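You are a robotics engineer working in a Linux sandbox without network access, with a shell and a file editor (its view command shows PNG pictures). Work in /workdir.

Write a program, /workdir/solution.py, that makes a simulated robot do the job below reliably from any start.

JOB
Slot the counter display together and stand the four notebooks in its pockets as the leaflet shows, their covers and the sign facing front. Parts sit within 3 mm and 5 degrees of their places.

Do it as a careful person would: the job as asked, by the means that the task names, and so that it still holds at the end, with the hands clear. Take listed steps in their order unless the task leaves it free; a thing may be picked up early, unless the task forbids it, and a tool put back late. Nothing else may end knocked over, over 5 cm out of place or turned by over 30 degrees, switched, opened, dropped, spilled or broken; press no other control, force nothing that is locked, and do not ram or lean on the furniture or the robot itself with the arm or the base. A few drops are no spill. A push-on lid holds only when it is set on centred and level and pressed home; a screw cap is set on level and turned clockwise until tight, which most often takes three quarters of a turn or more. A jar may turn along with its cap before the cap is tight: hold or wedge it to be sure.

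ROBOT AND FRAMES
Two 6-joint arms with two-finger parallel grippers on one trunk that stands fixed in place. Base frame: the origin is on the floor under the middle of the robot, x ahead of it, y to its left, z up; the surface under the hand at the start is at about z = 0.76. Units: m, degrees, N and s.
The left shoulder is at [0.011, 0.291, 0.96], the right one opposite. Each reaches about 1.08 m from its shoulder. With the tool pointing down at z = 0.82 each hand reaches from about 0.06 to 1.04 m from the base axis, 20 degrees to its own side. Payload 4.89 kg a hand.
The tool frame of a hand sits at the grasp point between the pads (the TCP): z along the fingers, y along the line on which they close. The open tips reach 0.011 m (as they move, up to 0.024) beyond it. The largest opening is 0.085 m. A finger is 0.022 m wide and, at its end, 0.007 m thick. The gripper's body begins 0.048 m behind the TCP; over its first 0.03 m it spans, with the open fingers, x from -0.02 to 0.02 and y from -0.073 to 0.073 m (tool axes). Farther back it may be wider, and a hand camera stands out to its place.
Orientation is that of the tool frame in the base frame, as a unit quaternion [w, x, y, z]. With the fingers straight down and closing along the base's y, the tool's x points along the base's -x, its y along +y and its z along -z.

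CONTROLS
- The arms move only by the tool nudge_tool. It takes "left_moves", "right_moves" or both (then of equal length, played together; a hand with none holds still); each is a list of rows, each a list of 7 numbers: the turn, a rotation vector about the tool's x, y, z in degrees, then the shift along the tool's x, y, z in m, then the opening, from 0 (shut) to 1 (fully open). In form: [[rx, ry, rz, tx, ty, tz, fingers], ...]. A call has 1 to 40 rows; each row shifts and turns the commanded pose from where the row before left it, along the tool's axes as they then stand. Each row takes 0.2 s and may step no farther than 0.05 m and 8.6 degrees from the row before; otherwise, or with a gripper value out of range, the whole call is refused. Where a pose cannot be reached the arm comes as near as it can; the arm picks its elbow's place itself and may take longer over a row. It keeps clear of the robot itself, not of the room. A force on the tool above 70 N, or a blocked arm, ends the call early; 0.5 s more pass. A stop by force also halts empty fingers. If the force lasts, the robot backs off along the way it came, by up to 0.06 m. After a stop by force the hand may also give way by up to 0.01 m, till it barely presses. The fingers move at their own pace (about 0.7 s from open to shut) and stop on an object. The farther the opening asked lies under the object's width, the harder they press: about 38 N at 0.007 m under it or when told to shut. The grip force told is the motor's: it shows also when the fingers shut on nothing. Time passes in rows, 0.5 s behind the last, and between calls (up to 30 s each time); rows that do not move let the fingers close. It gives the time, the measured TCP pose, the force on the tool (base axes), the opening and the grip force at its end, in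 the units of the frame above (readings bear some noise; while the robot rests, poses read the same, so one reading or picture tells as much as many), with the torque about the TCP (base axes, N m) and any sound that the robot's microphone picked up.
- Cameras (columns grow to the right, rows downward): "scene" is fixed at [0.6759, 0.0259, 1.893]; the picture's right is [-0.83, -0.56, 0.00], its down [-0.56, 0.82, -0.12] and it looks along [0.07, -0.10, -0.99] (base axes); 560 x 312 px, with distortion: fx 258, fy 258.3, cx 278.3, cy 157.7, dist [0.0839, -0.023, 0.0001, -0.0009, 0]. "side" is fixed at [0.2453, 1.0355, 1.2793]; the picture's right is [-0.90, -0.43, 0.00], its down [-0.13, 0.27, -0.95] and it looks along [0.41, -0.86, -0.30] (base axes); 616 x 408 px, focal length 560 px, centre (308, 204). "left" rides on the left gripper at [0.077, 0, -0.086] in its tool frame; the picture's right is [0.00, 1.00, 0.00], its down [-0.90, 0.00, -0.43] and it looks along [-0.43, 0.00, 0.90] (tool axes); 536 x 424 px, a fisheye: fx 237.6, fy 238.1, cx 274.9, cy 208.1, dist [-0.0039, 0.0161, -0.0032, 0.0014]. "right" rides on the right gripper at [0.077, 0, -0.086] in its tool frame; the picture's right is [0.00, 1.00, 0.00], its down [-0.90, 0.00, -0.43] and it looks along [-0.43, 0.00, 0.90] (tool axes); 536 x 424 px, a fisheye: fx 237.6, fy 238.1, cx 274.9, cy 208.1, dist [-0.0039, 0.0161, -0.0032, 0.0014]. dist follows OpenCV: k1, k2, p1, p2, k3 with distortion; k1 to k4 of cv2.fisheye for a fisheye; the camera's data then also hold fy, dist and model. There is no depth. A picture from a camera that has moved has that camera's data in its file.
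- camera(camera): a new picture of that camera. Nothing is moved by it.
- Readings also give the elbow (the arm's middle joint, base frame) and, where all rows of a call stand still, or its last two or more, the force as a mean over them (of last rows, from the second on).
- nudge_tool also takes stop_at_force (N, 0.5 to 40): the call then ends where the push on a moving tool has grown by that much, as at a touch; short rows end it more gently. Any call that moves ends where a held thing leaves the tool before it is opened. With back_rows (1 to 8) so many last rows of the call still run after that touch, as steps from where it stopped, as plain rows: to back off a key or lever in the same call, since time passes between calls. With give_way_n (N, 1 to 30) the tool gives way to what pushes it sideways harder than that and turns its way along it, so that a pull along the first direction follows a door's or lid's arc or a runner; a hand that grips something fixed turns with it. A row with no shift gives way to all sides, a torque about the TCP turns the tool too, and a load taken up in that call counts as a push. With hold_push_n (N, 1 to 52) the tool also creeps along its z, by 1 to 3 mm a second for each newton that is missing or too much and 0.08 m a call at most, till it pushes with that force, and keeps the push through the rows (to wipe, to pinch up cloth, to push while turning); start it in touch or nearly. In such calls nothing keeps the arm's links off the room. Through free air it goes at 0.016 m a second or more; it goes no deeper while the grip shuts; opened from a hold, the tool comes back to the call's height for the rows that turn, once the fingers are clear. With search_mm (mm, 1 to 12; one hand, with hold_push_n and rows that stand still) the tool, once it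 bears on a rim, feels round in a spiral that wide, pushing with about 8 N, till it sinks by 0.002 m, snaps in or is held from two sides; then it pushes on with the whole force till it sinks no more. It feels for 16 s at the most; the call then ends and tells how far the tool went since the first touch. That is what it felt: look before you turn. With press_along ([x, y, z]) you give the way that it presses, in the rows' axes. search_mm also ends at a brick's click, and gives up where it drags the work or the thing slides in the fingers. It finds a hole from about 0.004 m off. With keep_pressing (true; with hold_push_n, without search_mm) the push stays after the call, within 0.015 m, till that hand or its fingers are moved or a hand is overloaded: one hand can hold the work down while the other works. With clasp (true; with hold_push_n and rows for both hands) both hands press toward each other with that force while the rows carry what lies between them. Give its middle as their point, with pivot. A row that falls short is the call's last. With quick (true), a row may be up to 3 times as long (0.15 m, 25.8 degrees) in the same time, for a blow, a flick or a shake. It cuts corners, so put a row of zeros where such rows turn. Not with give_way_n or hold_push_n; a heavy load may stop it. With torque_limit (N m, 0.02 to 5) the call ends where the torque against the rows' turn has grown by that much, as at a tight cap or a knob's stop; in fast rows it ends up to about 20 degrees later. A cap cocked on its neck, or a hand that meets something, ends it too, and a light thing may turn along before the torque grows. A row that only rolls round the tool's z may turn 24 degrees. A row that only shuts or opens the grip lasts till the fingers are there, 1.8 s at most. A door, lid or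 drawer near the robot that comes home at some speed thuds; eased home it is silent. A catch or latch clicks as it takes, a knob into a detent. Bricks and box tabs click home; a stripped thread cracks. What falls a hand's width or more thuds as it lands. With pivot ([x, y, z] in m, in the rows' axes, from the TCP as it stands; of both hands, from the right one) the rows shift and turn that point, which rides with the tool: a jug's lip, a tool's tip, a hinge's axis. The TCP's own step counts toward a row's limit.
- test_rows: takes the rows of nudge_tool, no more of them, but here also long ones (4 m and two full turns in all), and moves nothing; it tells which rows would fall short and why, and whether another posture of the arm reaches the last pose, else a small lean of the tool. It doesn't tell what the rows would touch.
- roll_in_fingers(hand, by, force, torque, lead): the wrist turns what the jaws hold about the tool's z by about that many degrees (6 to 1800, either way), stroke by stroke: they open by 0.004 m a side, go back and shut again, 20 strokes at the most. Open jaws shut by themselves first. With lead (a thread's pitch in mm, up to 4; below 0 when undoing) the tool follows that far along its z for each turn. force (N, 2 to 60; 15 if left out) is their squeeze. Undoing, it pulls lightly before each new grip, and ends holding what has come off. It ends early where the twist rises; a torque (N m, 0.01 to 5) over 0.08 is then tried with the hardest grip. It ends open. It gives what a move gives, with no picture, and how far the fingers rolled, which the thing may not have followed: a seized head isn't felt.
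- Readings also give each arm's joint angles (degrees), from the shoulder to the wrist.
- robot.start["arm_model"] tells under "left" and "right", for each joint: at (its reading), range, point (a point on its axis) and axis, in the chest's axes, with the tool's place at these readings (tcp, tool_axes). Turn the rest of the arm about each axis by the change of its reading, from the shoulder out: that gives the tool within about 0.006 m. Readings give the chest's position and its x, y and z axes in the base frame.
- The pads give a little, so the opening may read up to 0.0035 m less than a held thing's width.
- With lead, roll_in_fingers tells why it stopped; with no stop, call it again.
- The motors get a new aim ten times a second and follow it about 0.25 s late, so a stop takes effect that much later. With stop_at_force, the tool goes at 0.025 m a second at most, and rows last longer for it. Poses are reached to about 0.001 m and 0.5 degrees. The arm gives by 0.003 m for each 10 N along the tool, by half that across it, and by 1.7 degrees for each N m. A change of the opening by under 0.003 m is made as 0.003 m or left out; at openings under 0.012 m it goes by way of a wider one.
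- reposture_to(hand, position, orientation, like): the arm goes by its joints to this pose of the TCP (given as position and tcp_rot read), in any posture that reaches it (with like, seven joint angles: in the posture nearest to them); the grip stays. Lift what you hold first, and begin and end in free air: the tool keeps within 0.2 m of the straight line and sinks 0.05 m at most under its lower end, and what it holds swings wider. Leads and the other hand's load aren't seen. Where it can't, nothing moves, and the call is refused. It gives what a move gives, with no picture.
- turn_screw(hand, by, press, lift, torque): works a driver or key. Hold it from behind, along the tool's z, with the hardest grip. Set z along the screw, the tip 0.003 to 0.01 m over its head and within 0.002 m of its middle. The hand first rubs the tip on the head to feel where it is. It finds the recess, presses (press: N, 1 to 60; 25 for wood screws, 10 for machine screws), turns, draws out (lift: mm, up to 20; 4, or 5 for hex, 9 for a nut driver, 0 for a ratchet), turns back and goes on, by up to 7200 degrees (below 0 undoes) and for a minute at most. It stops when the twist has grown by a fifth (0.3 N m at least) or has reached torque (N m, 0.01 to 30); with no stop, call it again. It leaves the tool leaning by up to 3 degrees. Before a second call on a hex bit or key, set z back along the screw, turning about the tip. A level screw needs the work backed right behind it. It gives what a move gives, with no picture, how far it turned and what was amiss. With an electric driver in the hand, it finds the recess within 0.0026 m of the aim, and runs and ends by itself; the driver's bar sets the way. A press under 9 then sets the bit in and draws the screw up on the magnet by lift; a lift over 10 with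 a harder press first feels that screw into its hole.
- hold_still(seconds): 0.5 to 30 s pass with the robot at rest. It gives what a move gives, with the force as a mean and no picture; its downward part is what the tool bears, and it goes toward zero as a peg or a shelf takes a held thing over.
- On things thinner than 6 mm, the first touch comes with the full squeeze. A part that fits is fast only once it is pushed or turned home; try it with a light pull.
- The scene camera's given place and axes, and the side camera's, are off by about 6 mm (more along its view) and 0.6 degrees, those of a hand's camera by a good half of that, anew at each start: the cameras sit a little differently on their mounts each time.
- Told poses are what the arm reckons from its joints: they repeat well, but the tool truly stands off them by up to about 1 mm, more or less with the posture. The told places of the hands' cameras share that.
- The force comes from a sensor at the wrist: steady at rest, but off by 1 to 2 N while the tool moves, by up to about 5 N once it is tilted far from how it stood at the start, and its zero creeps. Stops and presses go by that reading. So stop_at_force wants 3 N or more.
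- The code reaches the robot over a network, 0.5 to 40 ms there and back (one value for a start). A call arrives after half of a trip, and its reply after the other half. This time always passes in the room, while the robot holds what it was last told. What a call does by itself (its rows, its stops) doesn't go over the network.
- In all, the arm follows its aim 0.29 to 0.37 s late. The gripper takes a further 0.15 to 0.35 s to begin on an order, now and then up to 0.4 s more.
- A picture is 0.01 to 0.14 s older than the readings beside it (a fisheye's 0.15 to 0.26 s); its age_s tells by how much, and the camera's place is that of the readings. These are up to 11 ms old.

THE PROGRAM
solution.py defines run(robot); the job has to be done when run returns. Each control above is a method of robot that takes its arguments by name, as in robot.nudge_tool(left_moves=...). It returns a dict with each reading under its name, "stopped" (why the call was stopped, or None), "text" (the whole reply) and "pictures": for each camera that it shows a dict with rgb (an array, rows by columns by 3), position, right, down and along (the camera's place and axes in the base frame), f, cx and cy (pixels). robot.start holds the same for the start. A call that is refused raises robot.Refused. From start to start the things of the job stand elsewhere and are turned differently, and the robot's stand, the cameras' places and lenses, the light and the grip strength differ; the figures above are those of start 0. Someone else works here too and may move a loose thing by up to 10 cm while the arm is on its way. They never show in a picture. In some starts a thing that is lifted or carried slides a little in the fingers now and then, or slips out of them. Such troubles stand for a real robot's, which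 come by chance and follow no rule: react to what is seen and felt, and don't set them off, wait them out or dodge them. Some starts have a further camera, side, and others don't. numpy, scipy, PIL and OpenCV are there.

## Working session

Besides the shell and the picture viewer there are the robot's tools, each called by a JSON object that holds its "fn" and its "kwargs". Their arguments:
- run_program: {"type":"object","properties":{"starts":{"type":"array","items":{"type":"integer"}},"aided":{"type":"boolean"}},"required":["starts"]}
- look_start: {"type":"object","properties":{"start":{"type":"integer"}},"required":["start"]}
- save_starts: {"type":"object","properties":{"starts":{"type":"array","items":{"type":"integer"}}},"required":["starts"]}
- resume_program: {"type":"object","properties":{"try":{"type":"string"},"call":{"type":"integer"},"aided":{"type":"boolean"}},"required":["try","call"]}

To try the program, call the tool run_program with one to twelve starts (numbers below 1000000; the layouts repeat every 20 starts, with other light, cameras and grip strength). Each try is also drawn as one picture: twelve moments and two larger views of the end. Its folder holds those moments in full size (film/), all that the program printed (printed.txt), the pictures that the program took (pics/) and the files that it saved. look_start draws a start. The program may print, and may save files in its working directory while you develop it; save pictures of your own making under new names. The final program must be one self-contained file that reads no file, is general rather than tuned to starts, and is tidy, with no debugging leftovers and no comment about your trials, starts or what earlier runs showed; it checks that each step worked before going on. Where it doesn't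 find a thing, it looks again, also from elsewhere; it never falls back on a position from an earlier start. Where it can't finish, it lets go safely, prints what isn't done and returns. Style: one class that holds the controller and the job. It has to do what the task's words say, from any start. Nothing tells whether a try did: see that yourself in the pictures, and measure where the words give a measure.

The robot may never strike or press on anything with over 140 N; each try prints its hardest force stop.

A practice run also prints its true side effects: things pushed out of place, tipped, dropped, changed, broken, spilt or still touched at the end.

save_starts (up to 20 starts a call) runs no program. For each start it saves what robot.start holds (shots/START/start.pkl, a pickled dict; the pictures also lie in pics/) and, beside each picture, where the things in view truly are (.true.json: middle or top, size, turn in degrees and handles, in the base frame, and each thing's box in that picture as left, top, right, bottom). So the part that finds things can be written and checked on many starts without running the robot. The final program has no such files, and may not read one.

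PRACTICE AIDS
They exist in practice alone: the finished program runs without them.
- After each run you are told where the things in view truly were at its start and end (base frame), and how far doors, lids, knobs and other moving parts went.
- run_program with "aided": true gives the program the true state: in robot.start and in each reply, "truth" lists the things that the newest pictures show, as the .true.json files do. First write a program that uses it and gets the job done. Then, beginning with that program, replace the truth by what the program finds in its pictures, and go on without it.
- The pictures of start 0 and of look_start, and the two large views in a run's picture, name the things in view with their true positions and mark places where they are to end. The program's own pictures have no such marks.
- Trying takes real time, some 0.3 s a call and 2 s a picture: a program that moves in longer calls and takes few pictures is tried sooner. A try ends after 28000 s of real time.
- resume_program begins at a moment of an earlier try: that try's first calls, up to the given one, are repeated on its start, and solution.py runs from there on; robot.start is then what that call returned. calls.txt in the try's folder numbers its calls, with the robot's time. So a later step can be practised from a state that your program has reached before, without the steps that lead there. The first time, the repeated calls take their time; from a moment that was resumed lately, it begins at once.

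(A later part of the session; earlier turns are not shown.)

```bash
cd /workdir && cat src/e_job.py | sed -n 520,814p
```

```text
            depth = max(4.5 * MM, depth + 0.3 * (9 - push) * MM)
        part.pose, part.play = shift(*slid[:2, 3]) @ plan.tipping.pose, FREE_PLAY
        if abs(along @ self.aim[hand][:3, 1]) < 0.2:
            self.set_fingers(hand, part.faces.opening)
        back = frame(2 * MM * UP - 0.012 * along) @ self.aim[hand]
        self.send({hand: [between(self.aim[hand], back, 0.5), back, back, shift(z=0.015) @ back]})
        self.take(part, plan.grip)
        self.line(pusher, shift(z=0.03) @ self.aim[pusher], 0.005)
        self.park(pusher)

    def escapes(self, part):
        """Shifts over the table to places with more room and in better reach of both hands, the best
        first; each with the first straight stretch of a free way there."""
        steps = np.r_[[(0, 0, 0)], lattice(around(0.4, 0.01), around(0.4, 0.01), [0]) + (MM, 0, 0)]
        balls, room = placed(part.pose, plate_balls(part.shape, 0)), []
        for some in np.array_split(steps, 8):
            moved = balls + np.insert(some, 3, 0, 1)[:, None]
            room += list(np.min([body_clearance(moved, body, 0.1) for body in self.besides(part)]
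                                + [self.table_room(moved[..., :3]) + 0.02], 0))
        free = np.r_[True, room[1:] > np.clip(room[0], 0, 4 * MM) - 1.5 * MM]
        steps, room, places = steps[free], np.array(room)[free], KDTree(steps[free])
        lengths, previous = dijkstra(places.sparse_distance_matrix(places, 0.015), indices=0,
                                     return_predecessors=True)
        reach = cdist(steps + (part.pose @ part.middle)[:3, 3], [arm.points[0] for arm in self.arms.values()])
        merits = room - 0.4 * np.maximum(0.8, reach.max(1)) - 0.05 * lengths
        merits -= merits[0]
        while np.isfinite(merits.max()):
            goal = corner = merits.argmax()
            while places.query(np.linspace(0, steps[corner], 80))[0].max() > 7.1 * MM:
                corner = previous[corner]
            yield Record(whole=steps[goal], first=steps[corner], merit=merits[goal])
            merits[np.linalg.norm(steps - steps[goal], axis=1) < 0.03] = -np.inf

    def can_take(self, part, seat, step):
        """Whether a lying part could be taken up after a shift."""
        before, part.pose = part.pose, frame(step) @ part.pose
        found = self.choose_grasp(part, part.edges, [(part.pose, LIFT)]).hand or self.plan_tipping(part, seat)
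        part.pose = before
        return bool(found)

    def finger_spots(self, part, heading):
        """Where finger tips can move a part along: on its highest spots, pressing, or behind its rim.

        Gives the spot, how far to press there, and a cost."""
        skin, centre = carry(part.pose, part.shape.skin[:, 0]), (part.pose @ part.middle)[:3, 3]
        top = skin[skin[:, 2] > skin[:, 2].max() - 1.5 * MM]
        for aside in lattice(around(0.03, 0.03), around(0.03, 0.03), [0]):
            spot = top[np.linalg.norm(top - centre - aside, axis=1).argmin()]
            yield spot, 4 * MM, 8 * np.linalg.norm(spot - centre)
        normals = part.shape.skin[:, 1] @ part.pose[:3, :3].T
        behind = (skin + 0.018 * unit(normals * (1, 1, 0)) - 8 * MM * UP)[normals @ heading < -0.75]
        behind[:, 2] = np.maximum(behind[:, 2], self.table)
        behind = behind[body_clearance(np.insert(behind + 4 * MM * UP, 3, 0.013, 1)[:, None], part) > 0]
        for spot in behind[::1 + len(behind) // 12]:
            yield spot, -MM, 0.5 + 15 * abs((spot - centre) @ np.cross(UP, heading))

    def plan_drag(self, part, step, spots):
        """A hand and a tool pose whose shut fingers can move a part by a step from one of the spots; or None."""
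        tools = [turn("y", -lean) @ turn("x", tilt) @ turn("z", yaw) @ DOWN @ shift(z=-finger_tip(0))
                 for lean, tilt, yaw in lattice((0, 15, 30), (0, -20, 20), around(90, 45))]
        tools = [shift(z=-carry(tool, TIP_CORNERS)[:, 2].min()) @ tool for tool in tools]
        best = Record(cost=np.inf)
        for spot, press, cost in spots:
            line = np.linspace(spot, spot + step, 8)
            tips = np.insert(line + 9 * MM * UP, 3, 9 * MM, 1)
            if min(body_clearance(tips, body) for body in self.besides(part)) < 4 * MM:
                continue
            for tool, hand in product(tools, HANDS):
                total = cost + np.arccos(-tool[2, 2])
                if total < best.cost:
                    total += self.strain(hand, np.array([frame(point) @ tool for point in line]), part)
                if total < best.cost:
                    best = Record(cost=total, hand=hand, start=frame(spot) @ tool, step=step, press=press)
        return best if best.cost < np.inf else None

    def plan_slide(self, part, seat):
        """A drag toward where a lying part can be taken up, else to where it has more room; or None."""
        escapes = list(islice(self.escapes(part), 24)) if abs(part.pose[2, 1]) > 0.25 else []
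        steps = chain((escape.first for escape in escapes if self.can_take(part, seat, escape.whole)),
                      (escape.first for escape in escapes if escape.merit > 5 * MM))
        plans = (self.plan_drag(part, step, self.finger_spots(part, unit(step))) for step in steps)
        return next(filter(None, plans), None)

    def drag(self, plan):
        """Move a part with the finger tips; they leave it slowly, so as not to flick it."""
        hand, shares = plan.hand, np.clip(np.linspace(-0.1, 1.1, 36), 0, 1)
        self.park(OTHER[hand])
        self.touch_down(hand, plan.start, 0.0)
        way = [frame(share * plan.step - plan.press * UP) @ self.aim[hand] for share in shares]
        self.send({hand: way}, stop_at_force=25 if plan.press > 0 else 6)
        for rise, step in ((plan.press + 2 * MM, 0.25 * MM), (0.04, 0.005)):
            self.line(hand, shift(z=rise) @ self.aim[hand], step)

    def rests_in(self, part, seat):
        """Whether a part is in its place in a seat or, in a snug one, only needs pressing home."""
        distance, angle = apart(seat.on.pose @ seat.pose @ part.middle, part.pose @ part.middle)
        if seat is part.home and not seat.corners:
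            return distance < 2.8 * MM and angle < 4.5
        limits = (4 * MM, 4 * MM, seat.mouth - 8 * MM) if seat.corners else (2.5 * MM, 3 * MM, 3 * MM)
        return np.all(self.offset(part, seat) < limits) and angle < 4

    def draw_out(self, hand, seat):
        """Lift a part that was taken up; one that brings more than its weight along is fast in the seat."""
        start = self.aim[hand]
        self.lift(hand, 0.02, stop_at_force=8)
        if (self.held[hand].unloaded - self.force(hand))[2] < HEAVIEST_PART:
            self.lift(hand, LIFT - 0.02, stop_at_force=8)
        else:
            self.line(hand, start, 0.002, stop_at_force=8)
            self.release(hand, seat)

    def retrieve(self, part, seat):
        """Find a stray part and take it up, unless it rests in the seat or where it came from."""
        for _ in range(5):
            self.trace(part)
            for place in (seat, part.seat):
                if self.rests_in(part, place):
                    part.on, part.seat = place.on, place
                    return
            plan = self.plan_grasp(part, seat)
            if not plan.hand:
                plan = self.choose_grasp(part, part.edges, [(part.pose, LIFT)])
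            if plan.hand:
                self.park(OTHER[plan.hand])
                self.take(part, plan)
            elif plan := self.plan_tipping(part, seat):
                self.tip_up(part, plan)
            elif plan := self.plan_slide(part, seat):
                self.drag(plan)
                part.pose = frame(plan.step) @ part.pose
                continue
            else:
                break
            return self.draw_out(plan.hand, seat)
        raise NoWay(f"the {part.name} cannot be taken up")

    def meeting(self, part, hold, giver, grasp):
        """A pose of a held part in free air at which the other hand reaches a grasp; or None."""
        taker, angles = OTHER[giver], lattice(around(150, 30), around(90, 22.5), around(90, 22.5))
        tools = to_pose(np.c_[0 * angles, Rotation.from_euler("ZYX", angles, degrees=True).as_rotvec()]) @ DOWN
        poses = tools @ inverse(grasp)
        poses[:, :3, 3] += carry(self.base.pose, (-0.2, 0, 0.24)) - (poses @ part.middle)[:, :3, 3]
        costs = 0
        for hand, held in ((giver, inverse(hold.pose)), (taker, grasp)):
            joints, ease = solve_joints(self.arms[hand], poses @ held)
            costs = costs + np.where(ease > 20, np.maximum(0, 45 - ease) / 25 + 0.03 * joints[:, 5] ** 2, np.inf)
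            costs += (poses @ held)[:, 2, 2] + np.maximum(0, SIDE[hand] * (poses @ held)[:, 1, 2])
        for index in np.argsort(costs)[:min(12, np.isfinite(costs).sum())]:
            giving, taking = (self.sweep(part, poses[index], held, 0)[[0, 2, 3]]
                              for held in (inverse(hold.pose), grasp))
            ways = {giver: giving[[0, 0, 0, 1, 2]], taker: taking[[2, 1, 0, 0, 0]]}
            gaps = {giver: round(min(FULL_GAP, hold.width + LEAST_ROOM), 3), taker: part.faces.opening}
            if self.arms_apart(ways, gaps, part) > 4 * MM:
                return poses[index]
        return None

    def plan_hand_over(self, giver, seat):
        """A grasp for the other hand that serves in the seat; else one that leaves the part's top free."""
        hold, place = self.held[giver], seat.on.pose @ seat.pose
        part = hold.part
        beside = placed(inverse(hold.pose), gripper_balls(round(min(FULL_GAP, hold.width + LEAST_ROOM), 3)))

        def fits(_, grasp):
            return self.meeting(part, hold, giver, grasp) is not None

        for final, pose in ((True, place), (False, shift(-0.2, 0, 0.35) @ place @ turn("y", 180))):
            plan = self.choose_grasp(part, part.faces, [(pose, seat.hover)], [OTHER[giver]], beside, fits)
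            if plan.hand:
                plan.final, plan.meeting = final, self.meeting(part, hold, giver, plan.grasp)
                return plan
        raise NoWay(f"the {part.name} cannot be passed on")

    def hand_over(self, giver, seat):
        """Pass the held part to the other hand."""
        hold, plan = self.held[giver], self.plan_hand_over(giver, seat)
        part, tool = hold.part, plan.meeting @ plan.grasp
        self.park(plan.hand)
        self.travel(giver, plan.meeting @ inverse(hold.pose))

        def cost(tools, outward, distances):
            return turned(tools, tool) + 4 * np.abs(distances - 0.25) - 3 * np.abs(outward @ part.pose[:3, 1])

        middle, part.play = (part.pose @ part.middle)[:3, 3], FREE_PLAY
        self.go_to_first(plan.hand, self.viewpoints(plan.hand, middle, cost, self.robot_balls(giver)))
        views = [self.look(plan.hand), self.look(giver)]
        if not self.sight(views, part):
            self.poor_views.append(views[0])
            raise RuntimeError(f"the {part.name} does not show in the fingers")
        hold.pose = inverse(self.tool(giver)) @ part.pose
        self.take(part, plan)
        self.let_go(giver)
        self.park(giver)

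    # ------------------------------------------------------------ the job

    def move(self, part, seat):
        """Take a part to a seat, from where the last attempt left it, and check that it stands there."""
        if not part.on and not self.holding():
            self.retrieve(part, seat)
        if part.on and part.seat is not seat:
            self.pick(part, seat)
        for _ in range(3):
            if self.holding() and not self.held[self.holding()].final:
                self.hand_over(self.holding(), seat)
        hand = self.holding() or "right"
        if self.held[hand]:
            self.insert(hand, seat)
            self.release(hand, seat)
            if not seat.corners and self.seated([self.look(hand), self.look(OTHER[hand])], part):
                return
        self.park(OTHER[hand])
        sits = self.press_home(part, hand) if seat.corners else not self.stand_up(hand, [part])
        if not sits:
            part.on = None
            raise RuntimeError(f"the {part.name} does not sit right")

    def persist(self, step, *arguments):
        """Carry out a step, with further attempts if it fails."""
        self.poor_views = []
        for attempts_left in range(ATTEMPTS)[::-1]:
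            try:
                return step(*arguments)
            except self.troubles as trouble:
                if not attempts_left:
                    raise
                print(f"{trouble}; trying again")

    def prepare(self):
        """Find all things; till the leaflet is found, the room close behind the base is kept clear."""
        overviews = self.survey()
        self.leaflet.pose = self.base.pose @ shift(0.12)
        self.bodies.append(self.leaflet)
        left, right = (self.persist(self.calibrate, hand) for hand in HANDS)
        for rack in self.racks:
            self.locate(overviews, rack)
        self.find(overviews + left[1:3] + right[1:3], self.leaflet, carry(self.base.pose, (0.2, 0, 0)))
        self.locate(left + right, self.leaflet)

    def press_again(self, panel):
        panel.done = self.press_home(panel)
        if not panel.done:
            self.seek("right", self.base)
            raise RuntimeError(f"the {panel.name} does not sit right")

    def settle(self):
        """Press the panels home once more, since each that goes in may lift the others, and see
        that the notebooks still stand upright in their pockets."""
        for panel in self.panels[::-1]:
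            self.persist(self.press_again, panel)
        for notebook in self.persist(self.stand_up, "right", self.notebooks):
            notebook.done = False

    def build(self):
        self.prepare()
        for part in self.parts:
            if part.done:
                continue
            detour = self.plan_detour(part)
            if detour.mover:
                self.persist(self.move, detour.mover, detour.seat)
            self.persist(self.move, part, part.home)
            part.done = True
        self.settle()

    def put_down(self, hand):
        """Set the held part back where it came from, else on whatever is under it."""
        part = self.held[hand].part
        try:
            self.insert(hand, part.seat)
        except self.troubles:
            self.line(hand, shift(z=self.table - part.pose[2, 3]) @ self.aim[hand], 0.003, stop_at_force=4)
        if self.held[hand]:
            self.release(hand, part.seat)

    def withdraw(self):
        for hand in sorted(HANDS, key=lambda hand: not self.held[hand]):
            try:
                if self.held[hand]:
                    self.put_down(hand)
                self.park(hand)
            except self.troubles as trouble:
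                print(trouble)

    def work(self):
        try:
            self.build()
        except self.troubles as trouble:
            print(f"Giving up: {trouble}.")
        self.withdraw()
        undone = [part.name for part in self.parts if not part.done]
        print("Not in place: " + ", ".join(undone) if undone else "The display is complete.")


def run(robot):
    DisplayBuilder(robot).work()
```

```bash
cd /workdir && cat src/d_ctl.py | sed -n 1,330p
```

```text
# ---------------------------------------------------------------- the controller and the job

CAMERA_AIM = unit(np.array([-0.3, 0.0, 0.95]))
LEAST_ROOM = 8.4 * MM
FAIR_MATCH = 0.45
GOOD_MATCH = 0.55
DETOUR_COST = 0.6
HAND_OVER_COST = 5
ATTEMPTS = 6
SAG = 0.025
LIFT = 0.11
TIPPED = 78
HEAVIEST_PART = 2.8
IN_PLANE = np.array([1, 0, 1, 0, 1, 0])
AIM_GAINS = np.repeat((0.6, 0.3), 3)
PARKED = {hand: shift(0.45, 0.36 * SIDE[hand], 1.12) @ DOWN for hand in HANDS}
NoWay = LookupError


class DisplayBuilder:
    """Drives both arms and builds the display. A step that fails raises RuntimeError."""

    def __init__(self, robot):
        self.robot = robot
        self.reading = robot.start
        self.troubles = (RuntimeError, NoWay, robot.Refused)
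        chest = frame(robot.start["chest position"], np.array(robot.start["chest axes"]).T)
        self.arms = {hand: arm_geometry(robot.start["arm_model"][hand], chest) for hand in HANDS}
        self.aim = {hand: self.tool(hand) for hand in HANDS}
        self.opening = {hand: FULL_GAP for hand in HANDS}
        self.held = {hand: None for hand in HANDS}
        self.mounts = {hand: Record(pose=np.eye(4), on=None) for hand in HANDS}
        self.cameras = {hand: inverse(self.tool(hand)) @ camera_pose(robot.start["pictures"][hand])
                        for hand in HANDS}
        self.poor_views = []
        self.chance = np.random.default_rng(0)
        self.table = TABLE
        self.bodies = []
        self.build_kit()

    def build_kit(self):
        """The base, the racks, and the parts with their seats in the racks and in the display.

        A seat has the part's pose in it, the height at which the part enters it, the play that
        the part has there, and whether its mouth has to be felt for. A snug seat also has the
        part's corners to press on: one for any hand, or one for the left and one for the right."""
        def body(name, shape, **more):
            return Record(name=name, shape=shape, on=None, pose=np.eye(4), support=0.0, **more)

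        def seat(on, pose, mouth, play, narrow=False, corners=()):
            return Record(on=on, pose=pose, mouth=mouth * MM, hover=(mouth + 20) * MM + SAG, play=play,
                          narrow=narrow,
                          corners=[Record(place=shift(x * MM, 0, z * MM), outward=way) for x, z, way in corners])

        def rack(name, heading, half_width, half_length, height, rows, half_gap):
            made = body(name, rack_shape(half_width, half_length, height, rows, half_gap), heading=heading)
            made.seats = [seat(made, shift(0, y * MM, RACK_FLOOR * MM), height - RACK_FLOOR,
                               spread((1.5, 0.3, 0.2), (1.2, 0.1, 0.2)), narrow=True) for y in rows]
            return made

        def part(name, shape, start, home):
            made = body(name, shape, seat=start, home=home, faces=face_grasps(shape), edges=edge_grasps(shape),
                        middle=frame((shape.low + shape.high) / 2), thickness=2 * shape.high[1],
                        colour=shape.colours[-1], done=False)
            made.on, made.pose = start.on, start.pose
            return made

        self.base = base = body("base", base_shape(), heading=0)
        self.leaflet = body("leaflet", leaflet_shape(), heading=0)
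        self.racks = [rack("panel rack", -90, 85, 99, 30, (-75, -25, 25, 75), 2.5),
                      rack("notebook rack", -90, 50, 99, 43, (-75, -25, 25, 75), 4),
                      rack("cheek rack", 0, 33, 64, 26, (-40, 0, 40), 2.5)]
        panel_seats, notebook_seats, cheek_seats = (made.seats for made in self.racks)
        cheek, across, close = cheek_shape(), turn("z", -90), spread(0.3, (0.7, 0.2, 0.2))
        cheeks = [part(name + " cheek", cheek, start,
                       seat(base, shift(0, y * MM, (BASE_TOP - TAB) * MM), TAB, close, narrow=True,
                            corners=[(14.4, 96, -1)]))
                  for name, start, y in zip(("left", "middle", "right"), cheek_seats[::-1], CHEEK_PLACES)]
        panels = [part(name, panel_shape(name), start,
                       seat(base, shift(CHEEK_SLOTS[name][0] * MM, 0, BASE_TOP * MM) @ across, mouth, close,
                            corners=[(112 * way, PANEL_HEIGHTS[name], way) for way in (-1, 1)]))
                  for name, start, mouth in zip(PANEL_HEIGHTS, panel_seats, (47, 59, 71, 80))]
        notebooks = {colour: part(colour + " notebook", notebook_shape(colour), start,
                                  seat(base, frame(np.array(POCKETS[colour]) * MM) @ across, mouth,
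                                       spread((1.5, 1.5, 0.3), (2, 0.3, 1))))
                     for colour, start, mouth in zip(("green", "purple", "red", "orange"), notebook_seats,
                                                     (80, 75, 80, 75))}
        self.panels, self.notebooks = panels[:3], [notebooks[colour] for colour in POCKETS]
        self.parts = cheeks + self.panels + self.notebooks + panels[3:]

    # ------------------------------------------------------------ readings

    def tool(self, hand):
        axes = Rotation.from_quat(np.roll(self.reading[hand + "_tcp_rot"], -1)).as_matrix()
        return frame(self.reading[hand + "_position"], axes)

    def joints(self, hand):
        return np.array(self.reading[hand + "_joint angles"])[self.arms[hand].used] * DEG

    def gap(self, hand):
        return float(np.clip(self.reading[hand + "_finger_gap"], 0, FULL_GAP))

    def force(self, hand):
        return np.array(self.reading[hand + "_ft_force"])

    def besides(self, part):
        return [body for body in self.bodies if body is not part]

    def holding(self):
        return next((hand for hand in HANDS if self.held[hand]), None)

    def robot_balls(self, hand, tool=None, gap=None):
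        """Balls of an arm and its hand, as they stand or with the tool at another pose."""
        arm = self.arms[hand]
        joints = self.joints(hand)[None] if tool is None else solve_joints(arm, tool[None])[0]
        tool = self.tool(hand) if tool is None else tool
        balls = gripper_balls(round(self.gap(hand), 3) if gap is None else gap)
        return np.concatenate([placed(tool, balls), forward(arm, joints)[1][0]])

    def in_the_way(self, hand, tool, gap):
        """The balls of the robot that may hide things from a hand's camera."""
        own = gripper_balls(round(gap, 3))
        own = placed(tool, own[own[:, 0] < 0.05])
        return np.concatenate([own + (0, 0, 0, MM), self.robot_balls(OTHER[hand]) + (0, 0, 0, 2 * MM)])

    def look(self, hand):
        picture = self.robot.camera(camera=hand)["pictures"][hand]
        return make_view(picture, self.mounts[hand], self.in_the_way(hand, self.tool(hand), self.gap(hand)))

    def imagine(self, hand, tool):
        """The view, without a picture, that an open hand would have from a pose."""
        return Record(lens=self.robot.start["pictures"][hand], told=tool @ self.cameras[hand],
                      mount=self.mounts[hand], slack=np.eye(4), balls=self.in_the_way(hand, tool, FULL_GAP))

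    # ------------------------------------------------------------ motion

    def rows(self, hand, poses):
        """Rows that take a hand through poses."""
        steps = [to_step(inverse(first) @ last) for first, last in zip([self.aim[hand]] + poses, poses)]
        opening = min(1.0, self.opening[hand] / FULL_GAP)
        return [[float(value) for value in (*step[3:] / DEG, *step[:3], opening)] for step in steps]

    def follow(self, hand, goal, at_rest):
        """Keep track of the robot's commanded pose, from which rows count, and of the held part."""
        stopped, tool = self.reading["stopped"], self.tool(hand)
        if stopped and "row's line" in stopped:
            way = unit(goal[:3, 3] - self.aim[hand][:3, 3])
            goal = frame(goal[:3, 3] + way * (way @ (tool - goal)[:3, 3]), goal[:3, :3])
        elif stopped:
            goal = tool
        elif at_rest:
            error = to_step(inverse(goal) @ tool)
            goal = goal @ to_pose(error * np.where(np.abs(error) > spread(2, 0.8), 1, AIM_GAINS))
        self.aim[hand] = goal
        if self.held[hand]:
            self.held[hand].part.pose = tool @ self.held[hand].pose

    def send(self, paths, **options):
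        """Move each hand through its poses, one row each; give the reason if the robot stopped early."""
        count = max(map(len, paths.values()))
        for first in range(0, count, 40):
            pieces = {hand: poses[first:first + 40] for hand, poses in paths.items()}
            moves = {hand + "_moves": self.rows(hand, poses) for hand, poses in pieces.items()}
            self.reading = self.robot.nudge_tool(**moves, **options)
            for hand, poses in pieces.items():
                self.follow(hand, poses[-1], first + 40 >= count)
            if self.reading["stopped"]:
                break
        return self.reading["stopped"]

    def lines(self, goals, step=0.02, rest=2, **options):
        """Move each hand straight to its goal."""
        distance, angle = np.max([apart(self.aim[hand], goal) for hand, goal in goals.items()], 0)
        count = int(np.ceil(max(distance / step, angle / 5, 1e-6)))
        shares = np.minimum(1, np.arange(1, count + rest + 1) / count)
        return self.send({hand: [between(self.aim[hand], goal, share) for share in shares]
                          for hand, goal in goals.items()}, **options)

    def line(self, hand, goal, step=0.02, rest=2, **options):
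        return self.lines({hand: goal}, step, rest, **options)

    def set_fingers(self, hand, opening):
        if abs(opening - self.opening[hand]) > MM:
            self.opening[hand] = opening
            self.send({hand: [self.aim[hand]] * 3})

    def clearances(self, hand, joints, gap, other, ignore=None):
        """For each set of joint angles, the distances from an arm to each body, the table, and the
        other arm's balls. A load counts too, with room to sag, unless it is the body to ignore."""
        tools, links = forward(self.arms[hand], joints)
        balls, hold = [placed(tools, gripper_balls(gap)), links], self.held[hand]
        if hold and hold.part is not ignore:
            load, ignore = placed(tools @ hold.pose, plate_balls(hold.part.shape, 2 * MM)), hold.part
            balls += [load, load[:, ::2] - (0, 0, SAG, 0)]
        balls = np.concatenate(balls, 1)
        return np.stack([body_clearance(balls, body) for body in self.besides(ignore)]
                        + [(balls[..., 2] - balls[..., 3]).min(1) - self.table, ball_clearance(balls, other) / 2], 1)

    def route(self, hand, goal, gap):
        """Joint angles of the corners of a free way from where the hand is to the goal.

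        The way keeps a margin from everything, which may shrink toward an end that is tight."""
        arm, other = self.arms[hand], self.robot_balls(OTHER[hand])
        poses = np.array([self.aim[hand], goal])
        ends = solve_joints(arm, poses)[0]
        at_ends = self.clearances(hand, ends, gap, other)
        at_ends -= 0.2 * np.abs(at_ends) + MM

        def free(joints):
            away = cdist(forward(arm, joints)[0][:, :3, 3], poses[:, :3, 3])
            needed = np.minimum(0.02, (at_ends + 0.08 * away[..., None]).min(1))
            return np.all(self.clearances(hand, joints, gap, other) >= needed, 1)

        def free_between(first, last):
            line = np.linspace(first, last, 2 + int(np.linalg.norm((first - last) * LEVERS) / 0.008))
            return free(line[len(line) // 8::4]).all() and free(line).all()

        def samples(count=60, chance=self.chance):
            for size in (0.5, 0.8, 1, 0.3) * 4:
                share = np.clip(chance.uniform(-0.5, 1.5, (count, 1)), 0, 1)
                tools = forward(arm, ends[0] + share * (ends[1] - ends[0]))[0]
                ways = chance.normal((-0.04, 0, 0.1), (0.1, 0.14, 0.07), (count, 3))
                tools[:, :3, 3] += size * ways * (chance.random((count, 3)) < (0.5, 0.5, 0.9))
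                turns = size * chance.normal(0, 0.3, (count, 3)) * (chance.random((count, 1)) < 0.3)
                joints, ease = solve_joints(arm, tools @ to_pose(np.c_[0 * turns, turns]))
                yield from joints[(ease > 8) & free(joints)]

        way = list(ends) if free_between(*ends) else find_way(*ends, samples(), free_between)
        if way is None:
            raise NoWay(f"the {hand} hand finds no free way")
        return way

    def travel(self, hand, goal, opening=None, **options):
        """Move round obstacles to a pose, slowing at the corners.

        The fingers open on the way, but they close only at its end."""
        opening = self.opening[hand] if opening is None else opening
        pace = 0.025 if self.held[hand] else 0.036
        for _ in range(3):
            distance, angle = apart(self.aim[hand], goal)
            if distance < 0.5 * MM and angle < 0.2:
                break
            corners = self.route(hand, goal, round(max(self.gap(hand), opening), 3))
            poses = []
            for first, last in zip(corners, corners[1:]):
                fine = forward(self.arms[hand], np.linspace(first, last, 9))[0]
                distance, angle = np.max(list(map(apart, fine[:-1], fine[1:])), 0) * 8
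                count = int(max(distance / pace, angle / 6)) + 4
                speeds = np.minimum(3, np.minimum(np.arange(count) + 0.5, count - 0.5 - np.arange(count)))
                shares = np.cumsum(speeds)[:, None] / speeds.sum()
                poses += list(forward(self.arms[hand], first + shares * (last - first))[0])
            self.opening[hand] = max(opening, self.opening[hand])
            stopped = self.send({hand: poses + [goal] * 3}, **options)
            self.check_hold(hand)
            if stopped:
                raise RuntimeError(f"the {hand} hand was stopped on its way: {stopped}")
        if apart(self.aim[hand], goal)[0] > 5 * MM:
            raise NoWay(f"the {hand} hand does not reach its goal")
        self.set_fingers(hand, opening)

    def park(self, hand):
        """Take a hand aside; if it is boxed in, the other one makes room first."""
        try:
            self.travel(hand, PARKED[hand])
        except NoWay:
            self.travel(OTHER[hand], PARKED[OTHER[hand]])
            self.travel(hand, PARKED[hand])

    def bears_on(self, hand, width):
        """Whether the shut fingers stand as far apart as a thing of that width keeps them."""
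        return abs(self.gap(hand) - width) < (2.5 if width < 0.01 else 4.5) * MM

    def check_hold(self, hand):
        hold = self.held[hand]
        if hold and self.gap(hand) < hold.width and not self.bears_on(hand, hold.width):
            self.held[hand] = None
            self.bodies = self.besides(hold.part)
            raise RuntimeError(f"the {hold.part.name} left the fingers")

    # ------------------------------------------------------------ looking

    def viewpoints(self, hand, target, cost, others):
        """Free tool poses whose camera looks at the target, the cheapest first.

        cost is given the tool poses, the directions from the target to the camera, and the
        camera's distances. Places near a view that has just proved poor come late."""
        yaw, lean, side, distance = lattice(around(120, 15), np.arange(-60, 31, 10), around(45, 15),
                                            (0.19, 0.23, 0.28, 0.34)).T
        axes = Rotation.from_euler("ZYX", np.c_[yaw, lean, side], degrees=True).as_matrix()
        tools = np.tile(np.eye(4), (len(axes), 1, 1))
        tools[:, :3, :3] = axes @ DOWN[:3, :3]
        outward = -tools[:, :3, :3] @ CAMERA_AIM
        eyes = target + outward * distance[:, None]
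        tools[:, :3, 3] = eyes - tools[:, :3, :3] @ self.cameras[hand][:3, 3]
        joints, ease = solve_joints(self.arms[hand], tools)
        costs = (cost(tools, outward, distance) + np.maximum(0, 30 - ease) / 60
                 + np.maximum(0, 65 * DEG - joints[:, 3]))
        for view in self.poor_views:
            costs += np.linalg.norm(eyes - view.told[:3, 3], axis=1) < 0.08
        for index in np.argsort(costs):
            if ease[index] > 15 and self.clearances(hand, joints[index][None], FULL_GAP, others).min() > 0.025:
                yield tools[index]

    def go_to_first(self, hand, poses):
        """Go, with open fingers, to the first of the poses that the hand finds a way to."""
        for pose in islice(poses, 6):
            try:
                return self.travel(hand, pose, FULL_GAP)
            except NoWay:
                continue
        raise NoWay(f"the {hand} hand finds no place to look from")

    def look_at(self, hand, target, wish, distance):
        """Take a picture of a point, with the tool turned about as wished."""
        def cost(tools, _, distances):
            return turned(tools, wish) + 4 * np.abs(distances - distance)

        self.go_to_first(hand, self.viewpoints(hand, target, cost, self.robot_balls(OTHER[hand])))
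        return self.look(hand)

    def find(self, views, body, near=None):
        """Search the table for the base or a rack with its parts; give how well it matches."""
        members = family(body, self.bodies)
        others = [other for other in self.bodies if all(other is not member for member in members)]
        spots = lattice(np.arange(0.45, 1.11, 0.015), np.arange(-0.7, 0.71, 0.015))
        if near is not None:
            spots = spots[np.linalg.norm(spots - near[:2], axis=1) < 0.2]
        for other in others:
```

```bash
cd /workdir && cat src/d_ctl.py | sed -n 330,590p
```

```text
        for other in others:
            probes = np.insert(spots, 2, TABLE + 4 * MM, 1)
            local = carry(inverse(other.pose), probes)
            spots = spots[np.min([solid_distance(block, local) for block in other.shape.solids], 0) > 0.015]
        points = np.concatenate([carry(inverse(body.pose) @ m.pose, m.shape.skin[:, 0]) for m in members])
        colours = np.concatenate([m.shape.colours for m in members])
        pick = np.nonzero(~np.isin(colours, ("white", "any")) & (points[:, 2] > 10 * MM))[0]
        pick = np.random.default_rng(0).permutation(pick)[:120]
        poses = np.tile(turn("z", body.heading), (len(spots), 1, 1))
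        poses[:, :3, 3] = np.insert(spots, 2, TABLE, 1)
        rough = sum(look_up(view, view.tints, [view.names.index(c) for c in colours[pick]],
                            points[pick], poses).mean(1) for view in views)
        trials = []
        count, yaws = (10, around(28, 4)) if body is self.leaflet else (3, around(60, 12))
        for _ in range(count):
            centre = spots[rough.argmax()]
            rough = np.where(np.linalg.norm(spots - centre, axis=1) < 0.08, -1, rough)
            for yaw in yaws:
                relocate(body, shift(*centre, self.table) @ turn("z", body.heading + yaw), self.bodies)
                steps = lattice(around(0.048, 0.008), around(0.048, 0.008), [0], [0], [0], [0])
                trials.append((search(views, body, self.bodies, steps, coarse=True), body.pose))
        results = []
        for _, pose in sorted(trials, key=lambda trial: -trial[0])[:5]:
            relocate(body, pose, self.bodies)
            self.shuffle(views, body, 0.012, 9, coarse=True)
            results.append((self.shuffle(views, body, 0.004, 3), body.pose))
        score, pose = max(results, key=lambda result: result[0])
        relocate(body, pose, self.bodies)
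        return score

    def shuffle(self, views, body, reach, angle, coarse=False):
        """Search about the present place of a thing that stands on the table."""
        steps = lattice(around(reach, reach / 3), around(reach, reach / 3), [0], [0], [0],
                        around(angle, angle / 3) * DEG)
        return search(views, body, self.bodies, steps, coarse=coarse)

    def freedoms(self, body):
        """How far a thing on the table, and each part in it, may be from where it is expected."""
        heading = np.arctan2(body.pose[1, 0], body.pose[0, 0]) / DEG
        level = shift(*body.pose[:2, 3], self.table) @ turn("z", heading)
        return ([(body, spread((5, 5, 1), (0.15, 0.15, 3)), level)]
                + [(part, part.seat.play, part.seat.pose) for part in family(body, self.bodies)[1:]])

    def match(self, views, members):
        return agreement(views, members, self.bodies, STILL).mean()

    def fit(self, views, holder, free, reaches):
        """Fit a holder and its parts to the edges; a part that does not fit may be leaning."""
        members = family(holder, self.bodies)
        refine(views, members, self.bodies, free, reaches)
        doubtful = [part for part in members[1:] if part.support < 0.5 and part.shape.high[2] > 0.1]
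        for part in doubtful:
            part.pose = holder.pose @ part.seat.pose
            search(views, part, self.bodies, leans(3 * part.seat.play[3] / DEG), shift(z=0.01))
        if doubtful:
            refine(views, members, self.bodies, free, reaches)

    def locate(self, views, body):
        """Bring the place of the base or a rack up to date; tell whether the views show it."""
        members = family(body, self.bodies)
        before = [member.pose for member in members]
        for effort in range(3):
            if effort == 1:
                self.shuffle(views, body, 0.012, 6, coarse=True)
            elif effort == 2:
                self.find(views, body, near=body.pose[:3, 3])
            self.shuffle(views, body, 0.003, 0.9)
            self.fit(views, body, self.freedoms(body), (3, 2, 1.5, 1.5))
            if self.match(views, members) > GOOD_MATCH:
                return True
            for member, pose in zip(members, before):
                member.pose = pose
        return False

    def survey(self):
        """Find the base and the racks from above, from further places if need be."""
        for hand in HANDS:
            start = self.aim[hand]
            self.line(hand, frame(np.r_[start[:2, 3], max(1.15, start[2, 3])], start[:3, :3]), 0.03, 0)
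        missing = [self.base] + self.racks
        for x, y, lean in ((0.58, 0.24, -10), (0.65, 0.4, 0), (0.5, 0.15, -20)):
            for hand in HANDS:
                self.line(hand, shift(x, y * SIDE[hand], 1.15) @ turn("y", lean) @ DOWN, 0.03, 4)
            views = [self.look(hand) for hand in HANDS]
            for body in list(missing):
                members = family(body, self.parts)
                self.bodies += members
                if self.find(views, body) > FAIR_MATCH:
                    missing = [other for other in missing if other is not body]
                else:
                    del self.bodies[-len(members):]
            if not missing:
                return views
        raise RuntimeError("not found: " + ", ".join(body.name for body in missing))

    def calibrate(self, hand):
        """Work out how the camera sits on the hand from several views of the base."""
        base, mount, views = self.base, self.mounts[hand], []
        side = SIDE[hand]
        for yaw, lean, tilt in ((0, 0, 0), (0, -35, 0), (-70 * side, -10, 0), (-20 * side, 0, -30 * side),
                                (0, 10, 20 * side), (60 * side, 0, 0)):
            wish = turn("z", yaw) @ turn("y", lean) @ turn("x", tilt) @ DOWN
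            views.append(self.look_at(hand, carry(base.pose, (0, 0, BASE_TOP * MM)), wish, 0.22))
        self.shuffle(views, base, 0.009, 2, coarse=True)
        level = frame(np.r_[base.pose[:2, 3], TABLE], base.pose[:3, :3])
        free = [(mount, spread(4, 0.4), np.eye(4)), (base, spread((10, 10, 2), (0.1, 0.1, 2)), level)]
        refine(views, [base], self.bodies, free, (8, 6, 4, 3))
        free += [(view, spread(0.3, 0.05), np.eye(4)) for view in views]
        refine(views, [base], self.bodies, free, (2, 1.5, 1.5))
        if base.support < 0.5:
            mount.pose = np.eye(4)
            self.find(views[-1:], base, near=base.pose[:3, 3])
            raise RuntimeError(f"the {hand} camera does not see the base clearly")
        self.table = base.pose[2, 3]
        self.park(hand)
        return views

    def fit_stray(self, views, part, play, reaches=(3, 2, 1.5, 1.5), scales=()):
        """Fit a part that is in no seat to the edges, after searches at the scales; give its match."""
        for scale in scales:
            search(views, part, self.bodies, jitter(self.chance, scale * play, 300), part.middle, scale > 0.3)
        refine(views, [part], self.bodies, [(part, play, part.pose)], reaches)
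        return self.match(views, [part])

    def likelihood(self, views, part):
        """How well a fallen part matches the views, covers what has its colour, and rests on something."""
        others, skin = self.besides(part), part.shape.skin[::1 + len(part.shape.skin) // 200, 0]
        balls = placed(part.pose, plate_balls(part.shape, 0))
        rest = min([balls[:, 2].min() - self.table] + [body_clearance(balls, body) for body in others])
        return (self.match(views, [part]) - 15 * np.clip(abs(rest) - 3 * MM, 0, 0.02) - 120 * crossing(part, others)
                + 0.3 * evidence(views, part.colour, others, carry(part.pose, skin)).mean())

    def shows(self, views, part):
        return agreement(views, [part], self.bodies, STILL).min() > FAIR_MATCH and part.support > FAIR_MATCH

    def rockings(self, views, part, pose, axis):
        """The poses that match best when a plate is rocked about one of its axes and moved across it."""
        steps, results = np.zeros((221, 6)), []
        steps[:, [1, 2 if axis == "x" else 0]] = lattice(around(0.032, 0.004), around(0.024, 0.004))
        for angle in around(72, 6):
            part.pose = pose @ part.middle @ turn(axis, angle) @ inverse(part.middle)
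            results.append((search(views, part, self.bodies, steps, part.middle, coarse=True), part.pose))
        return [pose for _, pose in sorted(results, key=lambda result: -result[0])[:3]]

    def hunt(self, views, part, spot):
        """Search near a spot for a fallen part, which may lie in any way; tell whether it shows."""
        before, results = part.pose, []
        candidates = [*likely_poses(views, part, self.bodies, spot), *outlined_poses(views, part, spot)]
        self.bodies.append(part)

        def consider(pose, play, scales, favour=0.0):
            part.pose = pose
            self.fit_stray(views, part, play, scales=scales)
            score = self.likelihood(views, part) + 0.25 * self.shows(views, part) + favour
            results.append(Record(score=score, pose=part.pose, play=play))
            results.sort(key=lambda result: -result.score)

        for pose, play in candidates:
            consider(pose, play, (1, 0.7, 0.5, 0.3), 0.03 * (play is FLAT_PLAY))
        fall = carry(before, part.shape.skin[:, 0])[:, 2].min() - self.table
        consider(shift(z=-fall) @ before, FREE_PLAY, (3, 2, 1, 0.5, 0.3))
        for seat in (part.seat, part.home):
            consider(seat.on.pose @ seat.pose, FREE_PLAY, (0.5, 0.3))
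            part.pose = seat.on.pose @ seat.pose @ shift(z=0.04)
            search(views, part, self.bodies, slides(28, 40, 4, 32, 4), part.middle, coarse=True)
            consider(part.pose, FREE_PLAY, (0.5, 0.3))
            consider(seat.on.pose @ seat.pose, 2 * seat.play, (), 0.07)
        leaning = [result.pose for result in results if result.play is FREE_PLAY]
        for axis in "xz" if results[0].score < 1.25 else "":
            for pose in self.rockings(views, part, leaning[0], axis):
                consider(pose, FREE_PLAY, (0.5, 0.3))
        best, flipped = results[0], []
        for flip in (np.eye(4), turn("x", 180), turn("y", 180), turn("z", 180)):
            part.pose = best.pose @ part.middle @ flip @ inverse(part.middle)
            score = self.fit_stray(views, part, best.play, (4, 3, 2, 1.5)) + print_match(views, part, self.bodies)
            flipped.append((score - apart(before, part.pose)[1] / 9000, part.pose))
        part.pose, part.play = max(flipped, key=lambda result: result[0])[1], best.play
        self.fit_stray(views, part, part.play, (1.5,))
        if self.shows(views, part) and self.likelihood(views, part) > 0.25:
            return True
        part.pose, self.bodies = before, self.besides(part)
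        return False

    def sight(self, views, part):
        """Bring the place of a part that is in no seat up to date; tell whether the views show it."""
        before, play = part.pose, np.maximum(part.play, spread(1, 0.3))
        for scales in ((), (1, 0.7, 0.5, 0.3), (3, 2, 1.5, 1, 0.7, 0.5, 0.3)):
            if self.fit_stray(views, part, play, (4, 3, 2, 1.5), scales) > GOOD_MATCH and part.support > 0.5:
                return True
            part.pose = before
        return False

    # ------------------------------------------------------------ choosing a grasp

    def stand_off(self, part, grasp):
        """The tool pose, in the part's frame, from which the open fingers slide onto it."""
        skin = carry(inverse(grasp), part.shape.skin[:, 0])
        depth = 0.024 - skin[np.abs(skin[:, 0]) < 0.016, 2].min(initial=0.024)
        return grasp @ shift(z=-depth - 0.012)

    def sweep(self, part, pose, grasp, rise):
        """Tool poses on the way onto a part at a pose, and up with it."""
        tool, stand_off = pose @ grasp, pose @ self.stand_off(part, grasp)
        return np.array([between(tool, stand_off, share) for share in (0, 0.25, 0.5, 1)]
                        + [shift(z=rise * share) @ tool for share in (0.3, 0.6, 1)])

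    def choose_grasp(self, part, grasps, places, hands=HANDS, beside=NOWHERE, fits=None):
        """The hand and the grasp that serve best at all places, each a pose of the part and a rise.

        beside has balls, in the part's frame, that the hand has to keep off; fits is a further test."""
        poses, gap = grasps.poses, grasps.opening
        stations = [station for pose, rise in places for station in (pose, shift(z=rise) @ pose)]
        from_above = np.all([(pose @ poses)[:, 2, 2] < 0.05 for pose, _ in places], 0)
        costs = []
        for hand in hands if len(poses) else ():
            solved = [solve_joints(self.arms[hand], station @ poses) for station in stations]
            ease = np.min([ease for _, ease in solved], 0)
            roll = np.max([np.abs(joints[:, 5]) for joints, _ in solved], 0)
            cost = grasps.costs + np.maximum(0, 35 - ease) / 25 + 0.03 * roll ** 2
            cost += 0.2 * (SIDE[hand] * (stations[0][1, 3] - stations[-1][1, 3]) < 0)
            costs += list(np.where((ease > 10) & from_above, cost, np.inf))
        order = np.argsort(costs)[:np.isfinite(costs).sum()]
        best = Record(cost=np.inf, hand=None)
        for first in range(0, len(order), 100):
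            batch = order[first:first + 100]
            if costs[batch[0]] > best.cost:
                break
            local = placed(poses[batch % len(poses)], gripper_balls(gap))
            room = np.full(len(batch), 8 * MM)
            for pose, _ in places:
                balls = np.concatenate([carry(pose, local[..., :3]), local[..., 3:]], -1)
                room = np.minimum(room, (balls[..., 2] - balls[..., 3]).min(1) - self.table)
                for body in self.besides(part):
                    if np.linalg.norm(body.pose[:2, 3] - pose[:2, 3]) < 0.45:
                        room = np.minimum(room, body_clearance(balls, body, 8 * MM))
            free = room > 3 * MM
            if free.any():
                room[free] = np.minimum(room[free], ball_clearance(local[free], beside, 0.016) / 2)
            for index, least in zip(batch, room):
                if least > 3 * MM and costs[index] + 60 * (8 * MM - least) < best.cost:
                    hand, grasp = hands[index // len(poses)], poses[index % len(poses)]
                    tools = np.concatenate([self.sweep(part, pose, grasp, rise) for pose, rise in places])
                    joints, ease = solve_joints(self.arms[hand], tools)
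                    least = min(least, self.clearances(hand, joints, gap, NOWHERE, part).min())
                    cost = costs[index] + 60 * (8 * MM - least)
                    if least > 3 * MM and ease.min() > 10 and cost < best.cost and (not fits or fits(hand, grasp)):
                        best = Record(cost=cost, hand=hand, grasp=grasp, kind=grasps, final=False)
        return best

    def plan_grasp(self, part, seat, pose=None, **limits):
        """The hand and the grasp that serve best where the part is and, if any does, in the seat too."""
        start = (part.pose if pose is None else pose, part.seat.hover if part.on else LIFT)
        plan = self.choose_grasp(part, part.faces, [start, (seat.on.pose @ seat.pose, seat.hover)], **limits)
        if plan.hand:
            plan.final = True
        else:
            plan = self.choose_grasp(part, part.faces, [start], **limits)
            plan.cost += HAND_OVER_COST
        return plan
```

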